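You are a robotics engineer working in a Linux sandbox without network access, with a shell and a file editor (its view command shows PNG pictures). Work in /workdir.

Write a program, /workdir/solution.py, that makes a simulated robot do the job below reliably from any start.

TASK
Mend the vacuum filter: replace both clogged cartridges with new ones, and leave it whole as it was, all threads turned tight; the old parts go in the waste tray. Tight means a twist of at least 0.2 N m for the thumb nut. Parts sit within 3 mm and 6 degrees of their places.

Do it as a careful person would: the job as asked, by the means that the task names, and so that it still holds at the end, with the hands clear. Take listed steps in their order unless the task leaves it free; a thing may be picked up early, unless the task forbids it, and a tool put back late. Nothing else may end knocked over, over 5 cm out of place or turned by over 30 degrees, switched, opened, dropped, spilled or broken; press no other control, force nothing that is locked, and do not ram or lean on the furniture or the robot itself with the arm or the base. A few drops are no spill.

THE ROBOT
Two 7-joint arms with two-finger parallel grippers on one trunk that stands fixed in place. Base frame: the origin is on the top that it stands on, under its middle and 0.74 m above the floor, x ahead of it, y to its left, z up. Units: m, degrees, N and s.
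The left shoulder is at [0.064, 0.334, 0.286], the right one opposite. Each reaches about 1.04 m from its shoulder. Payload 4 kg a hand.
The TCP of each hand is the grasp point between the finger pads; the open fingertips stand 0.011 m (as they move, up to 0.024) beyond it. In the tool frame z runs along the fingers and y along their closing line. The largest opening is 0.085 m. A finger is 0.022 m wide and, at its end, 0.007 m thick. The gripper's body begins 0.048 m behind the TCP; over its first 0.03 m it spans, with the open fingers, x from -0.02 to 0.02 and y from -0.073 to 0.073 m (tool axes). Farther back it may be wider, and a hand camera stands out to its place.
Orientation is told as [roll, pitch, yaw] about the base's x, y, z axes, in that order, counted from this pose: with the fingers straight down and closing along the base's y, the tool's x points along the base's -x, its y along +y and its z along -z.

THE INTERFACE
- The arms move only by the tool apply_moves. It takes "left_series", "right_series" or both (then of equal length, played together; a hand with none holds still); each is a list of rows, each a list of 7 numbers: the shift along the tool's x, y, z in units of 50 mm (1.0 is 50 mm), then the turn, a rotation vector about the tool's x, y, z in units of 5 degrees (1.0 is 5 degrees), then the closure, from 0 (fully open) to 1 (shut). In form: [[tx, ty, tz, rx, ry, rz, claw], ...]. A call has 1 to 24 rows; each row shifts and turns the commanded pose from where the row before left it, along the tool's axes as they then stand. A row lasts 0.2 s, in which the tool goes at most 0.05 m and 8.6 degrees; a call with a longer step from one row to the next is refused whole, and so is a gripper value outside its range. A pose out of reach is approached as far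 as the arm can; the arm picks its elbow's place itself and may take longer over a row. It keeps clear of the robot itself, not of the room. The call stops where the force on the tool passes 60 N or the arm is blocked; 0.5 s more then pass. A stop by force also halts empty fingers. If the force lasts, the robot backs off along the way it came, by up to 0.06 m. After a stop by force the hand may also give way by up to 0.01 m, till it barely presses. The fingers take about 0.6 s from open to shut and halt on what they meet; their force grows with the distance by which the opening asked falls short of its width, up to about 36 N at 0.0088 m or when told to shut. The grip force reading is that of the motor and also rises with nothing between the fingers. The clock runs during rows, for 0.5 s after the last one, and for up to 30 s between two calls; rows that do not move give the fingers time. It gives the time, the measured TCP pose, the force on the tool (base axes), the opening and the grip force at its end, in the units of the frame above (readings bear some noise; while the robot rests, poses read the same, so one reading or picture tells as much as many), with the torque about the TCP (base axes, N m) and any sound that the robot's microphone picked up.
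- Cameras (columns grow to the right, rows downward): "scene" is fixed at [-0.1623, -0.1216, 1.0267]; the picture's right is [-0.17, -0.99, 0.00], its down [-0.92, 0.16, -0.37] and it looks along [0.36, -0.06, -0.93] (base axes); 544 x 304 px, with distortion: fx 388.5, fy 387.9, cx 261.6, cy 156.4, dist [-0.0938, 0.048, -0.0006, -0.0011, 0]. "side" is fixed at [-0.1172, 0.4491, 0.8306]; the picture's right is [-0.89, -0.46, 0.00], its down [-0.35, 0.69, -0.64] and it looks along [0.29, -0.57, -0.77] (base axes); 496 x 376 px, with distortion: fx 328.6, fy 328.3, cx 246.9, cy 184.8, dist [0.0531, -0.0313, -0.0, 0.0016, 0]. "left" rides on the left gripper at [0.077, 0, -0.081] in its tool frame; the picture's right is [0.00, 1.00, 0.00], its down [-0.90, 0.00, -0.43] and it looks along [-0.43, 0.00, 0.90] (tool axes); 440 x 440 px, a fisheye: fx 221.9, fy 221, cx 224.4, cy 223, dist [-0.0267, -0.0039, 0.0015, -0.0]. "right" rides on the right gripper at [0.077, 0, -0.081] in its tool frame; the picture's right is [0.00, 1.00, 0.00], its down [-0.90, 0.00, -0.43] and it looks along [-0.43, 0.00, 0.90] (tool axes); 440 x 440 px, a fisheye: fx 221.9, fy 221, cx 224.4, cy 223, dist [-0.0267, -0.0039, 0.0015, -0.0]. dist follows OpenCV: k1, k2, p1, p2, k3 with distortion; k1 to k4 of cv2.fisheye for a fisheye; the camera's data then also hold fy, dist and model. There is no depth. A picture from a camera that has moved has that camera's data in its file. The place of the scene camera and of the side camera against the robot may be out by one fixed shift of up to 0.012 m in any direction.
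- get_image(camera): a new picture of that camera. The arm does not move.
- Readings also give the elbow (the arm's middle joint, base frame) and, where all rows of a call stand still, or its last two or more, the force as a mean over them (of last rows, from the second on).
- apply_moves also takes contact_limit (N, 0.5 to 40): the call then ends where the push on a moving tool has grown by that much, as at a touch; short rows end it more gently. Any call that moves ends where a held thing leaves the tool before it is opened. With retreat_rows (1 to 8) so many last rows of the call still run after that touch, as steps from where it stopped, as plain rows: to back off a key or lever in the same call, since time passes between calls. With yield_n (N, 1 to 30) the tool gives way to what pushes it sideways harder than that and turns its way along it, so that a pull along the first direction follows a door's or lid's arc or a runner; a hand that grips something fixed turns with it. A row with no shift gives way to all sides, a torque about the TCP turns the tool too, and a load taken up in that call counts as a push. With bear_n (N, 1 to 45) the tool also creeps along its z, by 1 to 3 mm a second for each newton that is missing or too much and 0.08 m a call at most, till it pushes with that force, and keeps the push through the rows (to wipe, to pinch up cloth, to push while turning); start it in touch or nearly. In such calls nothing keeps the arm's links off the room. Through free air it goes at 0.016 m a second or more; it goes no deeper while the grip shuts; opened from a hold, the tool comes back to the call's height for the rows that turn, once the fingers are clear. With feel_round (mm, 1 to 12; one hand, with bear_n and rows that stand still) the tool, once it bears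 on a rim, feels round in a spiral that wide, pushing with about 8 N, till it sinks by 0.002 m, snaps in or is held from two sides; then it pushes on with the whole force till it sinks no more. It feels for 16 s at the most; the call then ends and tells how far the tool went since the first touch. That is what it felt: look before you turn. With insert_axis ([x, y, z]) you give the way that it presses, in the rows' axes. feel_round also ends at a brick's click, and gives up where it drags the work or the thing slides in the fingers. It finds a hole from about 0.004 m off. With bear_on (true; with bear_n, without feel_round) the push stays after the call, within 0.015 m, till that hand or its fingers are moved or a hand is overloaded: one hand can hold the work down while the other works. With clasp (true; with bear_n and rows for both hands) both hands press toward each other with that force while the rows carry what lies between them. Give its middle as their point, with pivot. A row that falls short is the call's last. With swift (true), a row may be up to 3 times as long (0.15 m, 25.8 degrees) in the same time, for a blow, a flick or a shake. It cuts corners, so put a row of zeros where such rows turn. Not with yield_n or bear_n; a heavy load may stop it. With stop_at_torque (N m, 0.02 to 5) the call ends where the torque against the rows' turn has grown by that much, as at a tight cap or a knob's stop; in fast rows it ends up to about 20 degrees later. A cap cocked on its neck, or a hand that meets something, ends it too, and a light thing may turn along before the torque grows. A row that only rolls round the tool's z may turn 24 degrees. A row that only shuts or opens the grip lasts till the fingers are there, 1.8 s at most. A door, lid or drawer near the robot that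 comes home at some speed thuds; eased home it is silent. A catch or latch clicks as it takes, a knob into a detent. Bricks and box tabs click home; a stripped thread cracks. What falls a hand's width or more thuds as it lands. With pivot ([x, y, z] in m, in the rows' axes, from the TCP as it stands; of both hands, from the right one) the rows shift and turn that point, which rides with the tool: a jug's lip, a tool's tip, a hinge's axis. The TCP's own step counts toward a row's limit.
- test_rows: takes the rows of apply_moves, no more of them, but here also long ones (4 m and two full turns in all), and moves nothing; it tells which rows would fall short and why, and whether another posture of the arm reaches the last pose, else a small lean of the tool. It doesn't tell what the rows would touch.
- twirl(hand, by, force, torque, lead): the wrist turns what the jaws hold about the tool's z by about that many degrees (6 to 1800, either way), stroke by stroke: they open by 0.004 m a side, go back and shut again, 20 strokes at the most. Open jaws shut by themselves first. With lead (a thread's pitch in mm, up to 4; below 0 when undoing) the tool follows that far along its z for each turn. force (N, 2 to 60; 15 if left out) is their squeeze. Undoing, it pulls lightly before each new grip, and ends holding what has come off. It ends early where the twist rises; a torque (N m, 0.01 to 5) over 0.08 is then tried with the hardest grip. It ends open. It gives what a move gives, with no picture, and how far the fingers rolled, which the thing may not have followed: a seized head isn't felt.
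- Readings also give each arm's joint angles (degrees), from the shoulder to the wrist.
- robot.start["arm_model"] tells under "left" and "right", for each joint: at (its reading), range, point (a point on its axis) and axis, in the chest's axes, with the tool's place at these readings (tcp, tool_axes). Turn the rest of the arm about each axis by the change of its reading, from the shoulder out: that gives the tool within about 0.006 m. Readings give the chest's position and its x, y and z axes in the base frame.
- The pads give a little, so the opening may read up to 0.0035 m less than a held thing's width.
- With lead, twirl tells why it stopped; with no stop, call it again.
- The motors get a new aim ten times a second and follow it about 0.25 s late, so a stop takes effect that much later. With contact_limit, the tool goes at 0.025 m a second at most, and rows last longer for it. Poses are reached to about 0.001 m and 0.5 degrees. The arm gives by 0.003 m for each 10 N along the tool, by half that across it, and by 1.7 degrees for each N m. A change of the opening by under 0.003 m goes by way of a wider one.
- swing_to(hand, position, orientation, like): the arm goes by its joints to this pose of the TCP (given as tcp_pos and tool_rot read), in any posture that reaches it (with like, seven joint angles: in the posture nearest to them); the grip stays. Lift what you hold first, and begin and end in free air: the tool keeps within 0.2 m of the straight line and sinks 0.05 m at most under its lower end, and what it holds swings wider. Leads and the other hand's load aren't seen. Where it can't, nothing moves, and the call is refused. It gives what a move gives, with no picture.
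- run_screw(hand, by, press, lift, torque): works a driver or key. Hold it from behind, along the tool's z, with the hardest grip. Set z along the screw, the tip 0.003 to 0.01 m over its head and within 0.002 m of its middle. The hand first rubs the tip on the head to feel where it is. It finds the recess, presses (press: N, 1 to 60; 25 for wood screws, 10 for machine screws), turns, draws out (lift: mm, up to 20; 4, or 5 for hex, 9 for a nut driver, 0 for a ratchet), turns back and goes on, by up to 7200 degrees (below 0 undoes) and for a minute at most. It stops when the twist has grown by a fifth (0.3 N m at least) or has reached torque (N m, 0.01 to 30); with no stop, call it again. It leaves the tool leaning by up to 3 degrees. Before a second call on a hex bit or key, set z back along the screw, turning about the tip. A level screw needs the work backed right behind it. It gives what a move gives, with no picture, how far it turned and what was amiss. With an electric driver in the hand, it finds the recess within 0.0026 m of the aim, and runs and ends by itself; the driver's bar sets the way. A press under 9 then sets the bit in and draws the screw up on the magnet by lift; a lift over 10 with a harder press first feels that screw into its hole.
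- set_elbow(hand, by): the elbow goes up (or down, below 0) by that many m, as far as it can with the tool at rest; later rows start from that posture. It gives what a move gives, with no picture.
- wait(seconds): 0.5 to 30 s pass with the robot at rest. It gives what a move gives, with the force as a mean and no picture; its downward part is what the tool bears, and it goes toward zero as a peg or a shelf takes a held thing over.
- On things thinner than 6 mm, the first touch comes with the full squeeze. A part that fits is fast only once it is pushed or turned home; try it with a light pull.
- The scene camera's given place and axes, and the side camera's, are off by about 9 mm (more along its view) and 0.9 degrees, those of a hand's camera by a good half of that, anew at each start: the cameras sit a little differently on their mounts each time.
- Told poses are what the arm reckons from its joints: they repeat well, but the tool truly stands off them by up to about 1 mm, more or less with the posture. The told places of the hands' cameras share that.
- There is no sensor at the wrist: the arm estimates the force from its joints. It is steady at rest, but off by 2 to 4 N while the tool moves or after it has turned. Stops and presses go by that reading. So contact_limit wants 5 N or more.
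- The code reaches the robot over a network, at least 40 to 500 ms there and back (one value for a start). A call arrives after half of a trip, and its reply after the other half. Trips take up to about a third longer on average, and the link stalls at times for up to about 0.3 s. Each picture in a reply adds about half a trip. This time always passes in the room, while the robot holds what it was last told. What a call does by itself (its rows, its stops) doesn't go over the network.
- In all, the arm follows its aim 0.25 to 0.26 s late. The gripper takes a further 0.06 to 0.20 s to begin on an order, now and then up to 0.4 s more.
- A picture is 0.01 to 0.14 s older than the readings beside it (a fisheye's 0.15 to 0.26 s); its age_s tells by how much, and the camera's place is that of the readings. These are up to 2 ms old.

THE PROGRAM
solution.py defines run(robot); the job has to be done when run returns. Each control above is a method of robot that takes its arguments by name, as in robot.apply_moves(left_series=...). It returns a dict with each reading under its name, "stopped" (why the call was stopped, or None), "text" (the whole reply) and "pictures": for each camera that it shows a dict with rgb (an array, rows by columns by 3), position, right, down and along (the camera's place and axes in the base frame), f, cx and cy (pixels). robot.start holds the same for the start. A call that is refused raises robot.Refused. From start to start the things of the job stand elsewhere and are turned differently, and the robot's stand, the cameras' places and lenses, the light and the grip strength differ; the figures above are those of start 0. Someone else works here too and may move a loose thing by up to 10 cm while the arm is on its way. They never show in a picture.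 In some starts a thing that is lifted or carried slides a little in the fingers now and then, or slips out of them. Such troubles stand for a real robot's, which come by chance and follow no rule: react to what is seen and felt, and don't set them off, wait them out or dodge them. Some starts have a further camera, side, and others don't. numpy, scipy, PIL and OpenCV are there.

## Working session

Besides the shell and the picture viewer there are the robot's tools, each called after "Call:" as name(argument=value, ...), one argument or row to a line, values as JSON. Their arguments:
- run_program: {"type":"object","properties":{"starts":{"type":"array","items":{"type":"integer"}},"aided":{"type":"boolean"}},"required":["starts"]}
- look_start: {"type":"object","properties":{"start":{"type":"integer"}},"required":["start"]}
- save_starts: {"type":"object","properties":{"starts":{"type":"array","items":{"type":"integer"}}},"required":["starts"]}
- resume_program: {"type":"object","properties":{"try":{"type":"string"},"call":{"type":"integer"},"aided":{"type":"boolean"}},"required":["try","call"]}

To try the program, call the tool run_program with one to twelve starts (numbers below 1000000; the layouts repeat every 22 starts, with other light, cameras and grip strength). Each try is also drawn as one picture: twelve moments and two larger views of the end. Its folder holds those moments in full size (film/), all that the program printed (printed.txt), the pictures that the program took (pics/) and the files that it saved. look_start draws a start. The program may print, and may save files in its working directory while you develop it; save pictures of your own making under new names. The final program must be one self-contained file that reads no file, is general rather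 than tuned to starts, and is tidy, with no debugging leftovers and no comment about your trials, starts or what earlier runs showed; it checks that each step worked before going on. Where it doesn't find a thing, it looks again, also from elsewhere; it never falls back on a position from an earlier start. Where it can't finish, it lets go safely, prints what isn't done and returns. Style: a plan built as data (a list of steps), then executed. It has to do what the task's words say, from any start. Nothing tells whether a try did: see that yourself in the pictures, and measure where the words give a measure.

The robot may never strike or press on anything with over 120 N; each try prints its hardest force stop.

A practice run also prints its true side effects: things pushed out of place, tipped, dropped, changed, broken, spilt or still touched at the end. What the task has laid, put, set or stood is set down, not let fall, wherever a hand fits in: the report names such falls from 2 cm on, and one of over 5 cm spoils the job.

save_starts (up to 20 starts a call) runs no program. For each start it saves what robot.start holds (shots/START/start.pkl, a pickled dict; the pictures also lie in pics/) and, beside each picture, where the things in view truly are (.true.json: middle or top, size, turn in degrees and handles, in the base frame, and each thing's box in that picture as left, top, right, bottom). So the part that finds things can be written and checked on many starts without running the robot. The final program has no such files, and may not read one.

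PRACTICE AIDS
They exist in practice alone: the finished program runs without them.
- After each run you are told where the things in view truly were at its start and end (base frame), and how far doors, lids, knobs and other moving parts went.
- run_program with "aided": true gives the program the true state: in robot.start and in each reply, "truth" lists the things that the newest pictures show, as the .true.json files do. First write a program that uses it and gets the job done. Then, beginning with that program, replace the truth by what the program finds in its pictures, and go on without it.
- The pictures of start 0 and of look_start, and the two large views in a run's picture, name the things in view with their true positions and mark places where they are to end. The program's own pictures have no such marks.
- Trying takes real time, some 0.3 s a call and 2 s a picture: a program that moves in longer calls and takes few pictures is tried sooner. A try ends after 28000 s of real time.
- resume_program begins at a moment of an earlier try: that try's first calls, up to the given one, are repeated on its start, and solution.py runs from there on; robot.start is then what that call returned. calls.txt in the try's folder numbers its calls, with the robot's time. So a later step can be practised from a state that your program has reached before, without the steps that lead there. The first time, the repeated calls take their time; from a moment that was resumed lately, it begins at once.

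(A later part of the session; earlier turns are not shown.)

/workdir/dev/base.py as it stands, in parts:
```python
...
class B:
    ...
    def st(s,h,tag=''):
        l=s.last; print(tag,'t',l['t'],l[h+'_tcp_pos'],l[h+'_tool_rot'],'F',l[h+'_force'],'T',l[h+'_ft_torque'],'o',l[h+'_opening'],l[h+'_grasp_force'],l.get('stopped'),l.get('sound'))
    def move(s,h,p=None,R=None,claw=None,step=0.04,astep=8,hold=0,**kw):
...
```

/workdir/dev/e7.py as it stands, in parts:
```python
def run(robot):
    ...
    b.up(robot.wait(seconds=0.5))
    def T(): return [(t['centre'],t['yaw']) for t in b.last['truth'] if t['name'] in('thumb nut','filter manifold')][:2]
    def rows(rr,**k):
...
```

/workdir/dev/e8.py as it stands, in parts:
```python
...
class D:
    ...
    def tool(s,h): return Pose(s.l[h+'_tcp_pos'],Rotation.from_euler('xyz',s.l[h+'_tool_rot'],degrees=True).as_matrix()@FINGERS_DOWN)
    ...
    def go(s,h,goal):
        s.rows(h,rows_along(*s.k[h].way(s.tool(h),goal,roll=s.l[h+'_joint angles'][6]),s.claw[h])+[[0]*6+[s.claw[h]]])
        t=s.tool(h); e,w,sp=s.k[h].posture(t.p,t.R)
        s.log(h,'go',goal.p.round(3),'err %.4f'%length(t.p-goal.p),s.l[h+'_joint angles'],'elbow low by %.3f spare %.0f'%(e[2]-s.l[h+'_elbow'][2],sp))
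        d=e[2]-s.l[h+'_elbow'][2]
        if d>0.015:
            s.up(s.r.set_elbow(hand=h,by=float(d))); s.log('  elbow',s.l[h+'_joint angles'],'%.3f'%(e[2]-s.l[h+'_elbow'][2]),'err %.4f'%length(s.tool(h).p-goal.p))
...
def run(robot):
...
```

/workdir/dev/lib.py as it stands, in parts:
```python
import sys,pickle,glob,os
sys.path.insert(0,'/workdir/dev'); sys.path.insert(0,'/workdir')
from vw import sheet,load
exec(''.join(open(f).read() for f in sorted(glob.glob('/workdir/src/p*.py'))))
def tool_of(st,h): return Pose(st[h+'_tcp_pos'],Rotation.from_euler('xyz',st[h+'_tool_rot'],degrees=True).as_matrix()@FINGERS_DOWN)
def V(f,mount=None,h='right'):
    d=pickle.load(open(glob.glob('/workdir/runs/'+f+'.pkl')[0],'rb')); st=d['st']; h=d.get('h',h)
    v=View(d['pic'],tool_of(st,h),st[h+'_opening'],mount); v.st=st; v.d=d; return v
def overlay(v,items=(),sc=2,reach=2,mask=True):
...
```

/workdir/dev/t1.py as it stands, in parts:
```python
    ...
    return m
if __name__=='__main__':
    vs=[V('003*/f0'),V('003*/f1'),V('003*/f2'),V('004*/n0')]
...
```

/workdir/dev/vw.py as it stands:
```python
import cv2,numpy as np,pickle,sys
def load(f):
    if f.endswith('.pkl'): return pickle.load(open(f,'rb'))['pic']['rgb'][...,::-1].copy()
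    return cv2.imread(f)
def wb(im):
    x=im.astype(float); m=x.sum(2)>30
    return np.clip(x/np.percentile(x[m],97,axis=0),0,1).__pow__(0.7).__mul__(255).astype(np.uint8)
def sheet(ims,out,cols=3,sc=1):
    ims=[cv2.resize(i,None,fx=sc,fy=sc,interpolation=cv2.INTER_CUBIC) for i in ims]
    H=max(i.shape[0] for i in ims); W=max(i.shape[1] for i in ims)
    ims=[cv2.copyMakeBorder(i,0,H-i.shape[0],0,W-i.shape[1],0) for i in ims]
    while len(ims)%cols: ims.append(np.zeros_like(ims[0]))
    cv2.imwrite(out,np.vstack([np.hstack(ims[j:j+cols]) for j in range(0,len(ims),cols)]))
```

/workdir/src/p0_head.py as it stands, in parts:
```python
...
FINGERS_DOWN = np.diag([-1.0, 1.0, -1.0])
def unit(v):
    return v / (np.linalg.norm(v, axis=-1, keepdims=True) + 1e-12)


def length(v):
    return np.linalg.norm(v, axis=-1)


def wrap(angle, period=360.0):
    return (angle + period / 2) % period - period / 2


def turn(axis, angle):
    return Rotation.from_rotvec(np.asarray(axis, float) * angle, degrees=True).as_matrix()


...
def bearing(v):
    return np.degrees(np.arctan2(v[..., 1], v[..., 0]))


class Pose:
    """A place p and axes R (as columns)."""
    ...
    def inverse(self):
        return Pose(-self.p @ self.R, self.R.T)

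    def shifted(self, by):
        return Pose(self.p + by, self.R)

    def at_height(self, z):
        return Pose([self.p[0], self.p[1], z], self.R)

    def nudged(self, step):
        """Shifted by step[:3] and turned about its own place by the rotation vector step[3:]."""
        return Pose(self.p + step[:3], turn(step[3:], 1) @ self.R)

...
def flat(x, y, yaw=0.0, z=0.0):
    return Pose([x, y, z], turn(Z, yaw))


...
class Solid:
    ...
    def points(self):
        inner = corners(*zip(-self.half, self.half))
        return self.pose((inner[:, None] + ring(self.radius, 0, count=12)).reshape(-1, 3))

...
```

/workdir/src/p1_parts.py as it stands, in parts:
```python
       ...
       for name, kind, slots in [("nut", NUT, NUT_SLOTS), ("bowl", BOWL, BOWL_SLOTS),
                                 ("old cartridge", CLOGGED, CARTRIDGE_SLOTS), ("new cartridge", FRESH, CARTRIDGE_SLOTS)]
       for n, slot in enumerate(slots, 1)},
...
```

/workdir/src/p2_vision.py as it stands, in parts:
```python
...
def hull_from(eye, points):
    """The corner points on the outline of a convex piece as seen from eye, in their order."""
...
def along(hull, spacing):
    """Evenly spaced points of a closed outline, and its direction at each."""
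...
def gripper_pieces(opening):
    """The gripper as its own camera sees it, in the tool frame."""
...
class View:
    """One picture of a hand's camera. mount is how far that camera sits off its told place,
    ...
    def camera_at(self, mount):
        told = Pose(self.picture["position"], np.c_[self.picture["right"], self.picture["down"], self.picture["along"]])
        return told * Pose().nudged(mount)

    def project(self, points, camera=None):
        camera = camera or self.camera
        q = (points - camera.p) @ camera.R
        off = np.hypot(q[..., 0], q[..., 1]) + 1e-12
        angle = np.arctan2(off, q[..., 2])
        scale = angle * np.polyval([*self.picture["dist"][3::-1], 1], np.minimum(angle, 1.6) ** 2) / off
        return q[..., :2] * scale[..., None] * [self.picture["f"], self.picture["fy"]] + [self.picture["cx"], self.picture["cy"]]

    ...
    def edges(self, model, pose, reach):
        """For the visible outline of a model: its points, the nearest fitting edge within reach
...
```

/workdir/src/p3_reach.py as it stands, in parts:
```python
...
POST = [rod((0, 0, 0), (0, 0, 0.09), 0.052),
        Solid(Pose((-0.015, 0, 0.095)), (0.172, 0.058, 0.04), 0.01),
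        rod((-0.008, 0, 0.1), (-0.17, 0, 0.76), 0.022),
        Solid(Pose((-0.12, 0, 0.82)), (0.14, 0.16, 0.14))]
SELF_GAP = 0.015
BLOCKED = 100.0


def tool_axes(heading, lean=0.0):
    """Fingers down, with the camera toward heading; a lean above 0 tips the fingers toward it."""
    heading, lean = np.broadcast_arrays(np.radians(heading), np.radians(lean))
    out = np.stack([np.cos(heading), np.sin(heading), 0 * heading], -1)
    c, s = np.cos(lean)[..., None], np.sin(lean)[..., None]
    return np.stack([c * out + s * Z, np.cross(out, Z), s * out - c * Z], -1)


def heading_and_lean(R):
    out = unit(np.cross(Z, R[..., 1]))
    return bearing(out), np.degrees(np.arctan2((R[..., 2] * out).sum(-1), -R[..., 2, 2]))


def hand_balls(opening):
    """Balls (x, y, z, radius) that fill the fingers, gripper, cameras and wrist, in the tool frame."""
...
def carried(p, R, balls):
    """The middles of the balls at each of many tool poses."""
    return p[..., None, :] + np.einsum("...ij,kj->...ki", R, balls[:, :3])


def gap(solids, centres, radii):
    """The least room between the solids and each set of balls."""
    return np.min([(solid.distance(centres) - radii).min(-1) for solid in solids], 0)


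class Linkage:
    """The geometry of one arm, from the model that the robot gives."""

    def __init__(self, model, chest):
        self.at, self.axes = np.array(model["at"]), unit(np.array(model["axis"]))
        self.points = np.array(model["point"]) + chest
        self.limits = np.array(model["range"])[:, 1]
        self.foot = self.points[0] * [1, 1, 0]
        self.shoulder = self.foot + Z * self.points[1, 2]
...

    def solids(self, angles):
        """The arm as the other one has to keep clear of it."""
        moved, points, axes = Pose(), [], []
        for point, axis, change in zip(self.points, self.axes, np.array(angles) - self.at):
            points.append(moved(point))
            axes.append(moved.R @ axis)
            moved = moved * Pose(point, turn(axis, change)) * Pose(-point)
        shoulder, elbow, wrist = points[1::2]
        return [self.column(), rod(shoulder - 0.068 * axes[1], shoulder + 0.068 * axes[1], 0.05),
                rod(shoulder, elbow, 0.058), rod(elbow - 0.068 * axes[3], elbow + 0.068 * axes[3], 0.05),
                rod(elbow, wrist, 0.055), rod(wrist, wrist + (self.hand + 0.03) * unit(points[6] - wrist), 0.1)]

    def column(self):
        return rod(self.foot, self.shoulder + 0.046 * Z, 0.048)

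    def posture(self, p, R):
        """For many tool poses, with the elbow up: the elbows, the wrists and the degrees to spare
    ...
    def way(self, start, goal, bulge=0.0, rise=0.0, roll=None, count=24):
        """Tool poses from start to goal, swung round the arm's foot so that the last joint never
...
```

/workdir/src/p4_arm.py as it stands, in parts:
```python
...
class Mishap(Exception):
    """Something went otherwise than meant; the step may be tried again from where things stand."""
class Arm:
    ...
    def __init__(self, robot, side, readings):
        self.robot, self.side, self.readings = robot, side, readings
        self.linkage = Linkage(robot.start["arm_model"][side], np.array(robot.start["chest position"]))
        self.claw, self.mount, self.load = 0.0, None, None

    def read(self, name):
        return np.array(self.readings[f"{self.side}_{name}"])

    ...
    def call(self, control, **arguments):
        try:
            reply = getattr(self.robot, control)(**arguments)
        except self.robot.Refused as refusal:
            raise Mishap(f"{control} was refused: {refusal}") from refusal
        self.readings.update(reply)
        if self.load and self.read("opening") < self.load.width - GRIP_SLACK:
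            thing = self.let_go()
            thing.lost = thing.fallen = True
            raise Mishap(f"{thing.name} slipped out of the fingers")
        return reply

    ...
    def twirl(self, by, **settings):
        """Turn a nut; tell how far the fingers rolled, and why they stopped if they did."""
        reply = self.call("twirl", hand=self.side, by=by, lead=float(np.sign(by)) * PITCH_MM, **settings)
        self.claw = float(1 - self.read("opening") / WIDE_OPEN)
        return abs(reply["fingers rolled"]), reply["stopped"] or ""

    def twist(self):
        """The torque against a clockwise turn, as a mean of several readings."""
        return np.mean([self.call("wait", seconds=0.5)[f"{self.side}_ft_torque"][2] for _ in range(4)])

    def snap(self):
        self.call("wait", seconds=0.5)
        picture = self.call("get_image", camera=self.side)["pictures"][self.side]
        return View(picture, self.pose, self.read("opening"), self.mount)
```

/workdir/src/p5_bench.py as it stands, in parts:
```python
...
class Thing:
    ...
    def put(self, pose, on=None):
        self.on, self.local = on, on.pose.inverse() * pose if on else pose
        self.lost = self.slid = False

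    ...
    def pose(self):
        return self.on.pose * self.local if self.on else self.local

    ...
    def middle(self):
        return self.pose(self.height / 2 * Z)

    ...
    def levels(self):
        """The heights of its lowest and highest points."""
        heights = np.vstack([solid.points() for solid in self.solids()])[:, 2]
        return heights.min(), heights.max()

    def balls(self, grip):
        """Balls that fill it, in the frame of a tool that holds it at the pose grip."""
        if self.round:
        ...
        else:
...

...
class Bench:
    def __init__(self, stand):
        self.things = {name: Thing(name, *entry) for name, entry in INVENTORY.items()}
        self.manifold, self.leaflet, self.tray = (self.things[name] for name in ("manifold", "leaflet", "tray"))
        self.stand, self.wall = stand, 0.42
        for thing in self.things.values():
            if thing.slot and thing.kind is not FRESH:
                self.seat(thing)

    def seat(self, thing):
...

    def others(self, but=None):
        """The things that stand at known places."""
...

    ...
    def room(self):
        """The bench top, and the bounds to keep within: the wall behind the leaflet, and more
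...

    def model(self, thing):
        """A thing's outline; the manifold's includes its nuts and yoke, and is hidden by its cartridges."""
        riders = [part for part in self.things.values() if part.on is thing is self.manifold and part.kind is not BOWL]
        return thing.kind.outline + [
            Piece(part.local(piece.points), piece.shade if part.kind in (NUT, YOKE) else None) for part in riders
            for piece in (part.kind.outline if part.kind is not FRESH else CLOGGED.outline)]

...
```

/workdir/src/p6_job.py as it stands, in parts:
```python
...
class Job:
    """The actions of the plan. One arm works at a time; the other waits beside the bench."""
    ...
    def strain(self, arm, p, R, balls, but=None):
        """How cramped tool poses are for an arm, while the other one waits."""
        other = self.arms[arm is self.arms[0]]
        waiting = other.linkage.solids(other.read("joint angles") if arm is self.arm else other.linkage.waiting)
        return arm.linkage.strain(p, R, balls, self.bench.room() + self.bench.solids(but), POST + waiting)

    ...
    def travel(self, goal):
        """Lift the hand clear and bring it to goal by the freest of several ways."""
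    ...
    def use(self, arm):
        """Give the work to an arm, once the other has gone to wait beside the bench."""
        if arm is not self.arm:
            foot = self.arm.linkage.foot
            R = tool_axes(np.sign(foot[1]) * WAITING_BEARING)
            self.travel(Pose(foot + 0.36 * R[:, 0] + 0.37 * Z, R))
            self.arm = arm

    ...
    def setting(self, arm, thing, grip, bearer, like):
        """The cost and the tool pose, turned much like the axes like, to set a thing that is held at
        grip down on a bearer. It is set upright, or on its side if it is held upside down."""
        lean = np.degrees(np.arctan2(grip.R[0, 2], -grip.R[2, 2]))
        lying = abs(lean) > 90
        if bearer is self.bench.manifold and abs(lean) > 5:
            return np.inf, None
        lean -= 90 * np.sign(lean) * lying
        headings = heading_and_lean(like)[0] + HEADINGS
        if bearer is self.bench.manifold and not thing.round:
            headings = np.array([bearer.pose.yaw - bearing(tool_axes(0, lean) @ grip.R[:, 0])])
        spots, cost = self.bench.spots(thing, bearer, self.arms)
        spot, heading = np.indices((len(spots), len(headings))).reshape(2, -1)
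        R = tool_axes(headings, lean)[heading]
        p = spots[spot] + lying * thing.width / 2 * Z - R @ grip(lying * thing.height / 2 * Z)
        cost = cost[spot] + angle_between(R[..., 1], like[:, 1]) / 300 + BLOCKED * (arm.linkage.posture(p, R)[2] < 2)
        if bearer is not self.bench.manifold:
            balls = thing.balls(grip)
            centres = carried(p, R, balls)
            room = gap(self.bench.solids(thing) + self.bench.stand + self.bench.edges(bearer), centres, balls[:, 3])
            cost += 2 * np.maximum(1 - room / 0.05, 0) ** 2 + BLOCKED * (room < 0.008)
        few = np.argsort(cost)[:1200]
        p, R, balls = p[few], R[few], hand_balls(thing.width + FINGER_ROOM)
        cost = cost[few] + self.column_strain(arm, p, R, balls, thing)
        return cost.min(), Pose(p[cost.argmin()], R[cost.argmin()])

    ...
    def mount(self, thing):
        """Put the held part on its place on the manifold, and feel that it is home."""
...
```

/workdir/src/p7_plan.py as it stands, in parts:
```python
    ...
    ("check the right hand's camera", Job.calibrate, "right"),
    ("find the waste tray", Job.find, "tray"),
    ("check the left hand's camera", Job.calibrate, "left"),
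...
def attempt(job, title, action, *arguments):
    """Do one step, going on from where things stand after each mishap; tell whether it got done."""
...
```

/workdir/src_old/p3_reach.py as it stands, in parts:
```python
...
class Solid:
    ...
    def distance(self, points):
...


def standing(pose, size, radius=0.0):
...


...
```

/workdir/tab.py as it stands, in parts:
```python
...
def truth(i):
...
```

```bash
cd /workdir && python3 - <<'E'
s=open('src/p3_reach.py').read()
s=s.replace("BLOCKED = 100.0\n","BLOCKED = 100.0\nWAITING_BEARING = 100\nSIGHT = 0.56\n")
s=s.replace('''    def solids(self, angles):''','''        aside = np.sign(self.foot[1]) * WAITING_BEARING
        self.waiting_pose = Pose(self.foot + 0.36 * tool_axes(aside)[:, 0] + 0.37 * Z, tool_axes(aside))
        self.waiting_angles = [aside * np.sign(self.axes[0, 2]), 7, 0, 89, 0, 84, 0]

    def solids(self, angles):''').replace('[:, 2])\n\n        aside','[:, 2])\n        aside')
s=s.replace('''class Linkage:''','''def in_sight(p, R, cells, feet):
    """For many tool poses: which cells the hand's camera sees past its fingers and the arms' columns."""
    eyes = p + R @ [0.077, 0, -0.081]
    rays = cells - eyes[:, None]
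    ways = unit(rays) @ R
    seen = (ways @ [-0.43, 0, 0.9] > 0.64) & (ways[..., 0] > -0.5 * ways[..., 2]) & (length(rays) < SIGHT)
    for foot in feet:
        to_foot = (foot - eyes)[:, None, :2]
        share = np.clip((to_foot * rays[..., :2]).sum(-1) / length(rays[..., :2]) ** 2, 0, 1)
        seen &= length(share[..., None] * rays[..., :2] - to_foot) > 0.07
    return seen


class Linkage:''')
open('src/p3_reach.py','w').write(s)
s=open('src/p6_job.py').read()
s=s.replace('''            foot = self.arm.linkage.foot
            R = tool_axes(np.sign(foot[1]) * WAITING_BEARING)
            self.travel(Pose(foot + 0.36 * R[:, 0] + 0.37 * Z, R))
''','''            self.travel(self.arm.linkage.waiting_pose)
''').replace("other.linkage.waiting)","other.linkage.waiting_angles)")
s=s.replace(''' + self.bench.stand + self.bench.edges(bearer), centres, balls[:, 3])
''',''' + self.bench.stand, centres, balls[:, 3])
            if not bearer:
                cost += BLOCKED * (self.bench.top().distance(centres).max(-1) > 0)
''')
open('src/p6_job.py','w').write(s)
s=open('src/p5_bench.py').read()
s=s.replace('''    def model(self''','''    def top(self):
        """The space over the part of the bench that lies between the arms' feet and the wall."""
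        return standing((self.wall - 0.04, 0.68, 0.2), x=self.wall / 2 - 0.02)

    def model(self''')
open('src/p5_bench.py','w').write(s)
E
cat > dev/fake.py <<'E'
"""A crude kinematic stand-in for the robot, to test the program's logic offline."""
import os,sys,time; os.environ['OMP_NUM_THREADS']='1'; os.environ['OPENBLAS_NUM_THREADS']='1'
from lib import *
import lib
cv2.setNumThreads(1)
os.chdir('/workdir'); from tab import truth
COL={'dark':(60,12,8),'light':(250,190,100),'red':(220,20,45),None:(170,70,20)}
class Fake:
    class Refused(Exception): pass
    def __init__(s,n,seed=0,moves=0,slips=0):
        s.rng=np.random.default_rng(seed*100+n); s.start=pickle.load(open(f'shots/{n}/start.pkl','rb')); T=truth(n)
        s.K={h:Linkage(s.start['arm_model'][h],np.array(s.start['chest position'])) for h in ('left','right')}
        s.tool={h:tool_of(s.start,h) for h in s.K}; s.open={h:.085 for h in s.K}; s.held={h:None for h in s.K}
        s.mount={h:s.rng.normal(0,1,6)*[.003,.003,.005,.25,.25,.2] for h in s.K}
        s.B=Bench(POST[:3]+[k.column() for k in s.K.values()]); B=s.B; i=1; s.t=0; s.pics=0; s.hits=[]; s.moves=moves; s.slips=slips; s.tz=0
        for t in T:
            if 'centre' not in t: continue
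            nm={'filter manifold':'manifold','waste tray':'tray','leaflet':'leaflet','new cartridge':f'new cartridge {i}'}.get(t['name'])
            if nm: B.things[nm].put(flat(*t['centre'][:2],t['yaw'])); i+=nm[0]=='n'
        s.thread={'nut 1':2100,'nut 2':2100}; s.last=None
    def rep(s,stopped=None,**k):
        r={'t':s.t,'stopped':stopped,'text':'',**k}
        for h,K in s.K.items():
            t=s.tool[h]; e,w,_=K.posture(t.p,t.R); th=bearing(w-K.foot); o=tool_axes(th)[:,0]
            a=[np.degrees(np.arctan2(v@o,v[2])) for v in (e-K.shoulder,w-e,t.R[:,2])]
            j=[th*np.sign(K.axes[0,2]),a[0],0,a[1]-a[0],0,(a[2]-a[1])%360,wrap(heading_and_lean(t.R)[0]-th)*K.roll_sign]
            r.update({h+'_tcp_pos':t.p.tolist(),h+'_tool_rot':Rotation.from_matrix(t.R@FINGERS_DOWN).as_euler('xyz',degrees=True).tolist(),h+'_opening':s.open[h],h+'_joint angles':j,h+'_elbow':e.tolist(),h+'_ft_torque':[0,0,s.tz],h+'_force':[0,0,0],h+'_grasp_force':0})
        return r
    def wait(s,seconds): s.t+=seconds; return s.rep()
    def set_elbow(s,hand,by): return s.rep()
    def support(s,th):
        B=s.B; q=B.manifold.pose.inverse()*th.pose
        if abs(q.p[0])<.12 and abs(q.p[1])<.05:
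            err=length(q.p[:2]-[th.slot.x,0])+(0 if th.round else abs(np.radians(q.yaw))*.094)
            return ((th.slot.home if th.kind is not NUT else .116),B.manifold) if err<.0025 else (th.slot.entry,None)
        q=B.tray.pose.inverse()*th.pose
        return (.004,B.tray) if abs(q.p[0])<.07 and abs(q.p[1])<.05 else (0,None)
    def place_near(s,th,P,lo,hi):
        old=th.pose; B=s.B
        for _ in range(200):
            th.put(P.shifted(turn(Z,s.rng.uniform(0,360))@X*s.rng.uniform(lo,hi)))
            pts=np.vstack([np.linspace(x.points(),x.pose.p,6).reshape(-1,3) for x in th.solids()])
            oth=[x for o in B.others(th) if o.on is not th for x in o.solids()]+B.stand
            if min(x.distance(pts).min() for x in oth)>.012 and pts[:,0].min()>-.09 and pts[:,0].max()<B.leaflet.pose.p[0]+.1: return True
        th.put(old); return False
    def disturb(s,h):
        B=s.B
        if s.rng.random()<s.moves:
            c=[t for t in B.others() if not t.on and t is not B.leaflet and all(not v or v[0] is not t for v in s.held.values()) and .1<length(t.middle-s.tool[h].p)<.3]
            if c and s.tool[h].p[2]>.195:
                th=c[s.rng.integers(len(c))]; p=th.pose.p
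                if s.place_near(th,th.pose,.02,.1): print('   [moved',th.name,(th.pose.p-p).round(3),']')
        if s.held[h] and s.rng.random()<s.slips and s.tool[h].p[2]>.16:
            th,g=s.held[h]
            if s.rng.random()<.5: s.held[h]=(th,g.nudged(np.r_[s.rng.normal(0,.002),0,s.rng.uniform(.002,.005),0,s.rng.normal(0,4),0])); print('   [slid',th.name,']')
            else:
                P=flat(*th.middle[:2],s.rng.uniform(0,360)); tip=s.rng.choice([0,90,180]) if th.round and s.tips else 0
                th.put(P*Pose(R=turn(Y,tip))); P=th.pose.shifted(-th.levels()[0]*Z); s.place_near(th,P,0,.14)
                s.held[h]=None; s.open[h]=0; print('   [dropped',th.name,th.middle.round(3),tip,']'); return True
    tips=False
    def apply_moves(s,left_series=None,right_series=None,contact_limit=None,**k):
        h='left' if left_series else 'right'; rows=left_series or right_series; B=s.B; assert 0<len(rows)<=24
        s.t+=.5+.2*len(rows)
        for r in rows:
            r=np.array(r); assert length(r[:3])<=1.0001 and length(r[3:6])*5<=8.6,r
            s.tool[h]=s.tool[h]*Pose(r[:3]*.05,turn(r[3:6],5)); t=s.tool[h]; want=.085*(1-r[6])
            if s.held[h] and want>s.held[h][0].width:
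                th=s.held[h][0]; s.held[h]=None; z,on=s.support(th); fall=th.levels()[0]-z
                if fall>.003: s.hits.append(f'fall {th.name} {fall:.3f}')
                P=th.pose
                if P.tilt<20: P=flat(*P.p[:2],P.yaw,z)
                th.put(P,on)
                if on is B.manifold: B.seat(th)
            if not s.held[h]:
                was=s.open[h]; s.open[h]=want; s.tz=0
                for th in B.others():
                    q=t.inverse()(th.middle)
                    if th.slot and want<th.width<=was+1e-6 and abs(q[0])<.02 and abs(q[1])<was/2 and -.02<q[2]<.028:
                        s.open[h]=th.width
                        if th.on is B.manifold and s.thread.get(th.name,0)>0: s.thread[th.name]+=r[5]*5; s.tz=np.clip((s.thread[th.name]-2100)/120,0,.5); continue
                        g=t.inverse()*th.pose; g.p[1]=0; s.held[h]=(th,g)
            if s.disturb(h): return s.rep('the held thing left the tool')
            but=None
            if s.held[h]:
                but,g=s.held[h]; but.put(t*g); z,_=s.support(but); d=z-but.levels()[0]
                if d>1e-4 and (r[:3]@t.R[2])<0:
                    s.tool[h]=t.shifted(d*Z); but.put(s.tool[h]*g)
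                    if contact_limit: return s.rep('force changed')
                    if d>.002: s.hits.append(f'ram {but.name} {d:.3f}')
            b=hand_balls(s.open[h])
            for o in B.others(but):
                if gap(o.solids(),t(b[:,:3]),b[:,3])<-.005: s.hits.append(f'hand-{o.name}')
            if s.K[h].posture(t.p,t.R)[2]<-12 and s.t>30: s.hits.append('reach')
        return s.rep()
    def twirl(s,hand,by,lead,force=15,torque=None):
        t=s.tool[hand]; s.t+=60; n=[x for x in s.B.others() if x.kind is NUT and length(t.inverse()(x.middle)[:2])<.004]
        if not n: s.hits.append('twirl air'); s.open[hand]=.04; return s.rep('nothing held',**{'fingers rolled':0})
        n=n[0]; by=np.clip(by,-1030,1030)
        if s.held[hand]: s.held[hand]=None; s.B.seat(n)
        was=s.thread[n.name]; s.thread[n.name]=now=np.clip(was+by,0,max(was,2100)); s.open[hand]=.0408
        n.local=n.local.at_height(.116-now/2100*.006); s.tool[hand]=t.shifted((was-now)/360e3*Z)
        if now==0: s.open[hand]=.027; s.held[hand]=(n,s.tool[hand].inverse()*n.pose)
        return s.rep('it has come off its thread' if now==0 else 'twist rose' if now>=2100 else None,**{'fingers rolled':now-was})
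    def get_image(s,camera):
        h=camera; t=s.tool[h]; p0=s.start['pictures'][h]; d=t*tool_of(s.start,h).inverse(); s.pics+=1; s.t+=.5
        pic=dict(p0); pic.update(position=d(p0['position']),**{k:d.R@p0[k] for k in ('right','down','along')})
        v=View(pic,t,s.open[h],s.mount[h]); im=np.zeros((1320,1320,3),np.uint8); im[:]=(195,90,22); items=[]
        for th in s.B.others():
            for pc in th.kind.outline: P=th.pose(pc.points); items.append((P[:,2].mean()-.02*length(P.mean(0)-v.eye)-(.03 if th is s.B.tray else 0),P,pc.shade))
        items+=[(.1,np.minimum(x.points(),[9,9,v.eye[2]-.01]),'dark' if i<3 else None) for i,x in enumerate(s.B.stand)]+[(9,t(P),'dark') for P in gripper_pieces(s.open[h])]
        for _,P,sh in sorted(items,key=lambda x:x[0]):
            o=[((v.project(along(hull_from(v.eye,P),.001)[0])*3+1)*16).round().astype(np.int32)]
            if sh=='line': cv2.polylines(im,o,True,(120,45,12),5,8,4)
            else: cv2.fillPoly(im,o,COL[sh],8,4)
        pic['rgb']=np.clip(cv2.resize(im,(440,440),interpolation=cv2.INTER_AREA)+s.rng.normal(0,2,(440,440,3)),0,255).astype(np.uint8); s.last=pic
        return {'t':s.t,'pictures':{h:pic},'text':'','stopped':None}
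def topdown(f):
    im=np.full((330,520,3),255,np.uint8); B=f.B
    for th,x in [(None,x) for x in B.stand]+[(th,x) for th in B.others() for x in th.solids()]:
        P=x.points(); c=(0,0,0) if not th else (0,0,255) if th.kind is YOKE else (255,0,0) if th.kind is BOWL else (0,160,0) if th.kind is FRESH else (120,120,120)
        cv2.polylines(im,[cv2.convexHull(np.c_[260-P[:,1]*500,270-P[:,0]*500].round().astype(np.int32))],True,c,1)
    return im
if __name__=='__main__':
    opts=dict(a.split('=') for a in sys.argv[1:] if '=' in a); Fake.tips=int(opts.get('tips',0))
    for n in [int(a) for a in sys.argv[1:] if '=' not in a]:
        f=Fake(n,int(opts.get('seed',0)),float(opts.get('moves',0)),float(opts.get('slips',0))); t0=time.time(); job=Job(f); out=''; ok=True
        for i,step in enumerate(PLAN):
            t1=time.time(); p=f.pics; ok=attempt(job,*step); out+=f"{job.arm.side[0]}{f.pics-p} "
            if 'v' in opts: print(step[0],job.arm.side,f.pics-p,'%.1fs'%(time.time()-t1),np.round(heading_and_lean(job.arm.pose.R)))
            if i==14 or not ok: cv2.imwrite(f'v/top{n}.png',topdown(f))
            if not ok: cv2.imwrite(f'v/last{n}.png',f.last['rgb'][...,::-1]); break
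        good=all((t.on is f.B.tray if t.kind is CLOGGED else t.on is f.B.manifold) for t in f.B.things.values() if t.slot)
        print(n,'OK' if ok and good else 'FAIL',out,'sim %.0f cpu %.0f'%(f.t,time.time()-t0),sorted(set(f.hits)),flush=True)
E
cd dev && timeout 550 python3 fake.py 1 v=1 2>&1 | tail -50
```

```text
draw the hands in right 0 0.1s [180.   0.]
find the filter right 1 16.3s [180.   0.]
find the leaflet right 0 3.6s [180.   0.]
find a new cartridge right 0 0.2s [180.   0.]
find the other new cartridge right 3 2.3s [135.   0.]
check the right hand's camera right 3 0.7s [-30.   0.]
find the waste tray right 0 2.0s [-30.   0.]
check the left hand's camera left 3 0.9s [34.  0.]
unscrew the first thumb nut right 4 2.0s [105.   0.]
unscrew the second thumb nut right 4 2.0s [105.   0.]
lift off the yoke left 4 3.7s [-45.   0.]
lift off the first bowl: the fingers did not find bowl 1
lift off the first bowl: bowl 1 is nowhere to be seen
lift off the first bowl: bowl 1 is nowhere to be seen
lift off the first bowl: bowl 1 is nowhere to be seen
lift off the first bowl: bowl 1 is nowhere to be seen
lift off the first bowl: bowl 1 is nowhere to be seen
lift off the first bowl: bowl 1 is nowhere to be seen
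lift off the first bowl: bowl 1 is nowhere to be seen
lift off the first bowl left 86 60.0s [-90.   0.]
1 FAIL r0 r1 r0 r0 r3 r3 r0 l3 r4 r4 l4 l86  sim 797 cpu 94 ['hand-bowl 2']
```

```bash
cd /workdir && sed -i 's/g.p\[1\]=0; s.held\[h\]=(th,g)$/g.p[1]=0; s.held[h]=(th,g); break/' dev/fake.py && sed -i 's/            thing.lost = thing.fallen = True\n            raise Mishap(f"the fingers did/XX/' src/p4_arm.py && python3 - <<'E'
s=open('/workdir/src/p4_arm.py').read()
s=s.replace('''            thing.lost = thing.fallen = True
            raise Mishap(f"the fingers did''','''            thing.lost = thing.fallen = thing.on is None
            raise Mishap(f"the fingers did''')
open('/workdir/src/p4_arm.py','w').write(s)
E
cd dev && (timeout 570 python3 fake.py 0 1 2 3 4 5 6 7 8 9 10 > /tmp/f1.txt 2>&1 & timeout 570 python3 fake.py 20 21 11 12 13 14 15 16 17 18 19 > /tmp/f2.txt 2>&1; wait; uniq -c /tmp/f1.txt; uniq -c /tmp/f2.txt)
```

```text
      8 find the waste tray: tray is nowhere to be seen
      1 0 FAIL r0 r1 r0 r1 r2 r3 r8  sim 90 cpu 165 []
      8 put the first clogged cartridge in the tray: the left hand has no free way
      1 1 FAIL r0 r1 r0 r0 r3 r3 r0 l3 r4 r4 l4 l4 l4 l0  sim 564 cpu 48 []
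      8 check the left hand's camera: the right hand has no free way
      1 2 FAIL r0 r1 r0 r0 r0 r3 r0 r0  sim 21 cpu 23 []
      1 unscrew the first thumb nut: new cartridge 1 has been moved
      1 unscrew the first thumb nut: new cartridge 2 has been moved
      8 lift off the yoke: the left hand has no free way
      1 3 FAIL r0 r1 r0 r0 r0 r3 r0 l3 l6 l4 l0  sim 462 cpu 38 []
      1 unscrew the second thumb nut: new cartridge 1 has been moved
      8 fit the second new cartridge: no hand can get at new cartridge 2
      1 4 FAIL r0 r1 r0 r0 r5 r3 r0 l3 l4 l5 l4 l4 l4 l4 r4 r9 r0  sim 694 cpu 50 []
      8 unscrew the first thumb nut: the right hand has no free way
      1 5 FAIL r0 r1 r0 r0 r0 r3 r0 l3 r0  sim 46 cpu 23 []
      8 fit the first new cartridge: the right hand has no free way
      1 6 FAIL r0 r1 r0 r0 r1 r3 r0 l3 l4 l4 l4 l4 l4 l4 r4 r0  sim 606 cpu 44 []
      8 find the other new cartridge: new cartridge 2 is nowhere to be seen
      1 7 FAIL r0 r1 r0 r0 r11  sim 50 cpu 45 []
      8 lift off the first bowl: the left hand has no free way
      1 8 FAIL r0 r1 r0 r0 r0 r3 r0 l3 l4 l4 l4 l0  sim 476 cpu 48 []
      8 find the other new cartridge: new cartridge 2 is nowhere to be seen
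      1 9 FAIL r0 r1 r0 r0 r11  sim 56 cpu 52 []
      8 unscrew the second thumb nut: the right hand has no free way
      1 10 FAIL r0 r1 r0 r0 r0 r3 r0 l3 r4 r0  sim 259 cpu 31 []
      8 check the left hand's camera: the left hand has no free way
      1 20 FAIL r0 r1 r0 r1 r0 r3 r0 l0  sim 41 cpu 19 []
      8 unscrew the first thumb nut: the right hand has no free way
      1 21 FAIL r0 r1 r0 r0 r0 r3 r0 l3 r0  sim 47 cpu 22 []
      8 unscrew the first thumb nut: the right hand has no free way
      1 11 FAIL r0 r1 r0 r0 r2 r3 r0 l3 r0  sim 62 cpu 29 []
      8 unscrew the first thumb nut: the right hand has no free way
      1 12 FAIL r0 r1 r0 r0 r0 r3 r0 l3 r0  sim 46 cpu 24 []
      8 put the first clogged cartridge in the tray: the left hand has no free way
      1 13 FAIL r0 r1 r0 r0 r0 r3 r0 l3 r4 r4 l4 l4 l4 l0  sim 550 cpu 38 []
      1 put the second clogged cartridge in the tray: new cartridge 1 has been moved
      8 fit the first new cartridge: the right hand has no free way
      1 14 FAIL r0 r1 r0 r0 r1 r3 r0 l3 r4 r4 r4 r4 r4 r4 r6 r0  sim 609 cpu 46 []
      8 put the first clogged cartridge in the tray: the left hand has no free way
      1 15 FAIL r0 r1 r0 r0 r0 r3 r0 l3 l4 l4 l4 l4 l4 l0  sim 533 cpu 46 []
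      8 fit the first new cartridge: the right hand has no free way
      1 16 FAIL r0 r1 r0 r0 r0 r3 r0 l3 l4 l4 l4 l4 l4 r4 r4 r0  sim 612 cpu 44 []
      1 unscrew the first thumb nut: new cartridge 1 has been moved
      1 unscrew the second thumb nut: new cartridge 2 has been moved
      8 lift off the yoke: the left hand has no free way
      1 17 FAIL r0 r1 r0 r0 r0 r3 r0 l3 l5 l5 l0  sim 461 cpu 32 []
      8 fit the first new cartridge: the right hand has no free way
      1 18 FAIL r0 r1 r0 r0 r0 r3 r0 l3 r4 r4 l4 l4 l4 l4 r4 r0  sim 615 cpu 50 []
      8 unscrew the first thumb nut: the right hand has no free way
      1 19 FAIL r0 r1 r0 r0 r0 r3 r0 l3 r0  sim 46 cpu 25 []
```

```bash
cd /workdir/dev && cat > dbg.py <<'E'
from fake import *
old=Job.travel
def why(job,arm,p,R,balls):
    other=job.arms[arm is job.arms[0]]; hand=carried(p,R,balls); e,w,sp=arm.linkage.posture(p,R)
    links=np.concatenate([e+np.linspace(0,1,6)[:,None]*(x-e) for x in (w,arm.linkage.shoulder)])
    S={f'room{i}':(x,.003) for i,x in enumerate(job.bench.room())}|{f'post{i}':(x,.015) for i,x in enumerate(POST)}|{f'oth{i}':(x,.015) for i,x in enumerate(other.linkage.solids(other.read('joint angles')))}|{f'{t.name}{i}':(x,.003) for t in job.bench.others() for i,x in enumerate(t.solids())}|{'col':(arm.linkage.column(),.015)}
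    o=[f'{k} ball{(x.distance(hand)-balls[:,3]).argmin()} {gap([x],hand,balls[:,3]):.3f}' for k,(x,m) in S.items() if gap([x],hand,balls[:,3])<m]+[f'link-{k} {gap([x],links,.055):.3f}' for k,(x,m) in S.items() if gap([x],links,.07)<0]
    return o+([f'spare {sp:.0f}'] if sp<2 else [])
def tr(self,goal):
    try: old(self,goal)
    except Mishap as m:
        arm=self.arm; balls=hand_balls(arm.read('opening'))
        if arm.load: balls=np.vstack([balls,arm.load.balls(arm.load.local)])
        p,R=arm.linkage.way(arm.pose,goal,roll=arm.read('joint angles')[6]); print(m,arm.pose.p,np.round(heading_and_lean(arm.pose.R)),goal.p,np.round(heading_and_lean(goal.R)))
        for i in range(0,25,3):
            w=why(self,arm,p[i],R[i],balls)
            if w: print('   ',i,p[i].round(2),w)
        raise SystemExit
Job.travel=tr
for n in map(int,sys.argv[1:]):
    try: run(Fake(n))
    except SystemExit: pass
E
(timeout 570 python3 dbg.py 2 5 20 1 > /tmp/f1.txt 2>&1 & timeout 570 python3 dbg.py 3 6 8 10 > /tmp/f2.txt 2>&1; wait; uniq -c /tmp/f1.txt; uniq -c /tmp/f2.txt)
```

```text
      1 the right hand has no free way [0.1188 0.1427 0.2   ] [-21.   0.] [-0.0023 -0.6847  0.37  ] [-100.    0.]
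      1     0 [0.12 0.14 0.2 ] ['link-col -0.101']
      1     3 [0.29 0.07 0.22] ['link-col -0.101']
      1     6 [ 0.42 -0.06  0.24] ['room1 ball20 -0.038', 'leaflet1 ball2 -0.015', 'link-room1 -0.008', 'link-col -0.101']
      1     9 [ 0.48 -0.22  0.26] ['room1 ball13 -0.094', 'link-room1 -0.071', 'link-col -0.101']
      1     12 [ 0.47 -0.39  0.29] ['room1 ball13 -0.083', 'room4 ball20 -0.086', 'link-room1 -0.065', 'link-room4 -0.047', 'link-col -0.101']
      1     15 [ 0.4  -0.54  0.31] ['room1 ball11 -0.018', 'room4 ball11 -0.078', 'link-room1 0.004', 'link-room4 -0.056', 'link-col -0.101']
      1     18 [ 0.29 -0.65  0.33] ['link-col -0.101']
      1     21 [ 0.14 -0.7   0.35] ['link-col -0.101']
      1     24 [-0.   -0.68  0.37] ['link-col -0.101']
      1 the right hand has no free way [-0.0024 -0.6842  0.37  ] [-100.    0.] [0.1635 0.1949 0.2   ] [-60.   0.]
      1     0 [-0.   -0.68  0.37] ['link-col -0.101']
      1     3 [ 0.14 -0.7   0.35] ['link-col -0.101']
      1     6 [ 0.29 -0.66  0.33] ['link-col -0.101']
      1     9 [ 0.42 -0.56  0.31] ['room1 ball11 -0.001', 'room4 ball11 -0.061', 'link-room4 -0.036', 'link-col -0.101']
      1     12 [ 0.5  -0.41  0.28] ['room1 ball11 -0.083', 'room4 ball20 -0.101', 'link-room1 -0.058', 'link-room4 -0.067', 'link-col -0.101']
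      1     15 [ 0.52 -0.23  0.26] ['room1 ball11 -0.101', 'link-room1 -0.078', 'link-col -0.101']
      1     18 [ 0.47 -0.05  0.24] ['room1 ball11 -0.047', 'leaflet1 ball1 -0.002', 'link-room1 -0.025', 'link-col -0.101']
      1     21 [0.34 0.1  0.22] ['link-col -0.101']
      1     24 [0.16 0.19 0.2 ] ['link-col -0.101']
      1 the left hand has no free way [-0.0027  0.6845  0.37  ] [100.   0.] [ 0.176  -0.0922  0.2   ] [-178.    0.]
      1     0 [-0.    0.68  0.37] ['link-col -0.101']
      1     3 [0.14 0.69 0.35] ['link-col -0.101']
      1     6 [0.27 0.65 0.33] ['link-col -0.101']
      1     9 [0.38 0.55 0.31] ['room1 ball20 -0.056', 'room3 ball20 -0.116', 'link-room1 -0.008', 'link-room3 -0.068', 'link-col -0.101']
      1     12 [0.45 0.42 0.28] ['room1 ball20 -0.107', 'room3 ball11 -0.085', 'link-room1 -0.076', 'link-room3 -0.073', 'link-col -0.101']
      1     15 [0.46 0.27 0.26] ['room1 ball11 -0.114', 'link-room1 -0.091', 'link-col -0.101']
      1     18 [0.42 0.11 0.24] ['room1 ball11 -0.068', 'link-room1 -0.046', 'link-col -0.101']
      1     21 [ 0.32 -0.01  0.22] ['leaflet1 ball7 -0.010', 'link-col -0.101']
      1     24 [ 0.18 -0.09  0.2 ] ['link-col -0.101']
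      1 the left hand has no free way [ 0.276 -0.304  0.2  ] [-60.   0.] [-0.0025  0.6844  0.37  ] [100.   0.]
      1     0 [ 0.28 -0.3   0.2 ] ['link-col -0.101']
      1     3 [ 0.47 -0.15  0.22] ['room1 ball20 -0.042', 'link-room1 -0.011', 'link-col -0.101']
      1     6 [0.58 0.05 0.24] ['room1 ball20 -0.169', 'link-room1 -0.125', 'link-col -0.101']
      1     9 [0.61 0.26 0.26] ['room1 ball20 -0.202', 'link-room1 -0.153', 'link-col -0.101']
      1     12 [0.56 0.46 0.28] ['room1 ball20 -0.147', 'room3 ball13 -0.124', 'link-room1 -0.103', 'link-room3 -0.113', 'link-col -0.101']
      1     15 [0.45 0.61 0.31] ['room1 ball20 -0.020', 'room3 ball20 -0.080', 'link-room1 0.010', 'link-room3 -0.050', 'link-col -0.101']
      1     18 [0.3  0.7  0.33] ['link-col -0.101']
      1     21 [0.14 0.72 0.35] ['link-col -0.101']
      1     24 [-0.    0.68  0.37] ['link-col -0.101']
      1 unscrew the first thumb nut: new cartridge 1 has been moved
      1 unscrew the first thumb nut: new cartridge 2 has been moved
      1 the left hand has no free way [ 0.228 -0.288  0.2  ] [60.  0.] [-0.0026  0.6844  0.37  ] [100.   0.]
      1     0 [ 0.23 -0.29  0.2 ] ['link-col -0.101']
      1     3 [ 0.42 -0.15  0.22] ['room1 ball6 -0.034', 'leaflet1 ball10 -0.016', 'link-room1 -0.019', 'link-col -0.101']
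      1     6 [0.55 0.04 0.24] ['room1 ball6 -0.154', 'link-room1 -0.142', 'link-col -0.101']
      1     9 [0.59 0.24 0.26] ['room1 ball5 -0.195', 'link-room1 -0.182', 'link-col -0.101']
      1     12 [0.55 0.44 0.28] ['room1 ball5 -0.155', 'room3 ball20 -0.142', 'link-room1 -0.142', 'link-room3 -0.094', 'link-col -0.101']
      1     15 [0.44 0.59 0.31] ['room1 ball5 -0.051', 'room3 ball5 -0.111', 'link-room1 -0.038', 'link-room3 -0.098', 'link-col -0.101']
      1     18 [0.3  0.69 0.33] ['link-col -0.101']
      1     21 [0.14 0.72 0.35] ['link-col -0.101']
      1     24 [-0.    0.68  0.37] ['link-col -0.101']
      1 the right hand has no free way [0.202  0.2199 0.2   ] [90.  0.] [-0.0024 -0.6844  0.37  ] [-100.    0.]
      1     0 [0.2  0.22 0.2 ] ['link-col -0.101']
      1     3 [0.38 0.11 0.22] ['leaflet1 ball4 -0.018', 'link-col -0.101']
      1     6 [ 0.5  -0.06  0.24] ['room1 ball20 -0.073', 'link-room1 -0.045', 'link-col -0.101']
      1     9 [ 0.54 -0.25  0.26] ['room1 ball20 -0.134', 'link-room1 -0.089', 'link-col -0.101']
      1     12 [ 0.51 -0.43  0.28] ['room1 ball20 -0.108', 'room4 ball19 -0.086', 'link-room1 -0.060', 'link-room4 -0.083', 'link-col -0.101']
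      1     15 [ 0.42 -0.58  0.31] ['room1 ball20 -0.008', 'room4 ball20 -0.068', 'link-room4 -0.029', 'link-col -0.101']
      1     18 [ 0.29 -0.67  0.33] ['link-col -0.101']
      1     21 [ 0.14 -0.71  0.35] ['link-col -0.101']
      1     24 [-0.   -0.68  0.37] ['link-col -0.101']
      1 the left hand has no free way [ 0.228 -0.24   0.2  ] [70.  0.] [-0.0025  0.6846  0.37  ] [100.   0.]
      1     0 [ 0.23 -0.24  0.2 ] ['link-col -0.101']
      1     3 [ 0.41 -0.11  0.22] ['link-col -0.101']
      1     6 [0.52 0.06 0.24] ['room1 ball5 -0.075', 'leaflet1 ball11 -0.002', 'link-room1 -0.062', 'link-col -0.101']
      1     9 [0.56 0.26 0.26] ['room1 ball5 -0.114', 'link-room1 -0.100', 'link-col -0.101']
      1     12 [0.52 0.44 0.28] ['room1 ball5 -0.078', 'room3 ball6 -0.115', 'link-room1 -0.064', 'link-room3 -0.094', 'link-col -0.101']
      1     15 [0.43 0.59 0.31] ['room3 ball5 -0.041', 'link-room3 -0.026', 'link-col -0.101']
      1     18 [0.29 0.68 0.33] ['link-col -0.101']
      1     21 [0.14 0.71 0.35] ['link-col -0.101']
      1     24 [-0.    0.68  0.37] ['link-col -0.101']
      1 the right hand has no free way [0.132 0.16  0.2  ] [90.  0.] [-0.0024 -0.6844  0.37  ] [-100.    0.]
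      1     0 [0.13 0.16 0.2 ] ['link-col -0.101']
      1     3 [0.31 0.08 0.22] ['link-col -0.101']
      1     6 [ 0.43 -0.06  0.24] ['room1 ball20 -0.046', 'leaflet1 ball10 -0.016', 'link-room1 -0.018', 'link-col -0.101']
      1     9 [ 0.49 -0.23  0.26] ['room1 ball20 -0.123', 'link-room1 -0.078', 'link-col -0.101']
      1     12 [ 0.48 -0.4   0.28] ['room1 ball20 -0.117', 'room4 ball5 -0.067', 'link-room1 -0.068', 'link-room4 -0.053', 'link-col -0.101']
      1     15 [ 0.41 -0.55  0.31] ['room1 ball20 -0.034', 'room4 ball20 -0.094', 'link-room1 0.005', 'link-room4 -0.055', 'link-col -0.101']
      1     18 [ 0.29 -0.65  0.33] ['link-col -0.101']
      1     21 [ 0.14 -0.7   0.35] ['link-col -0.101']
      1     24 [-0.   -0.68  0.37] ['link-col -0.101']
```

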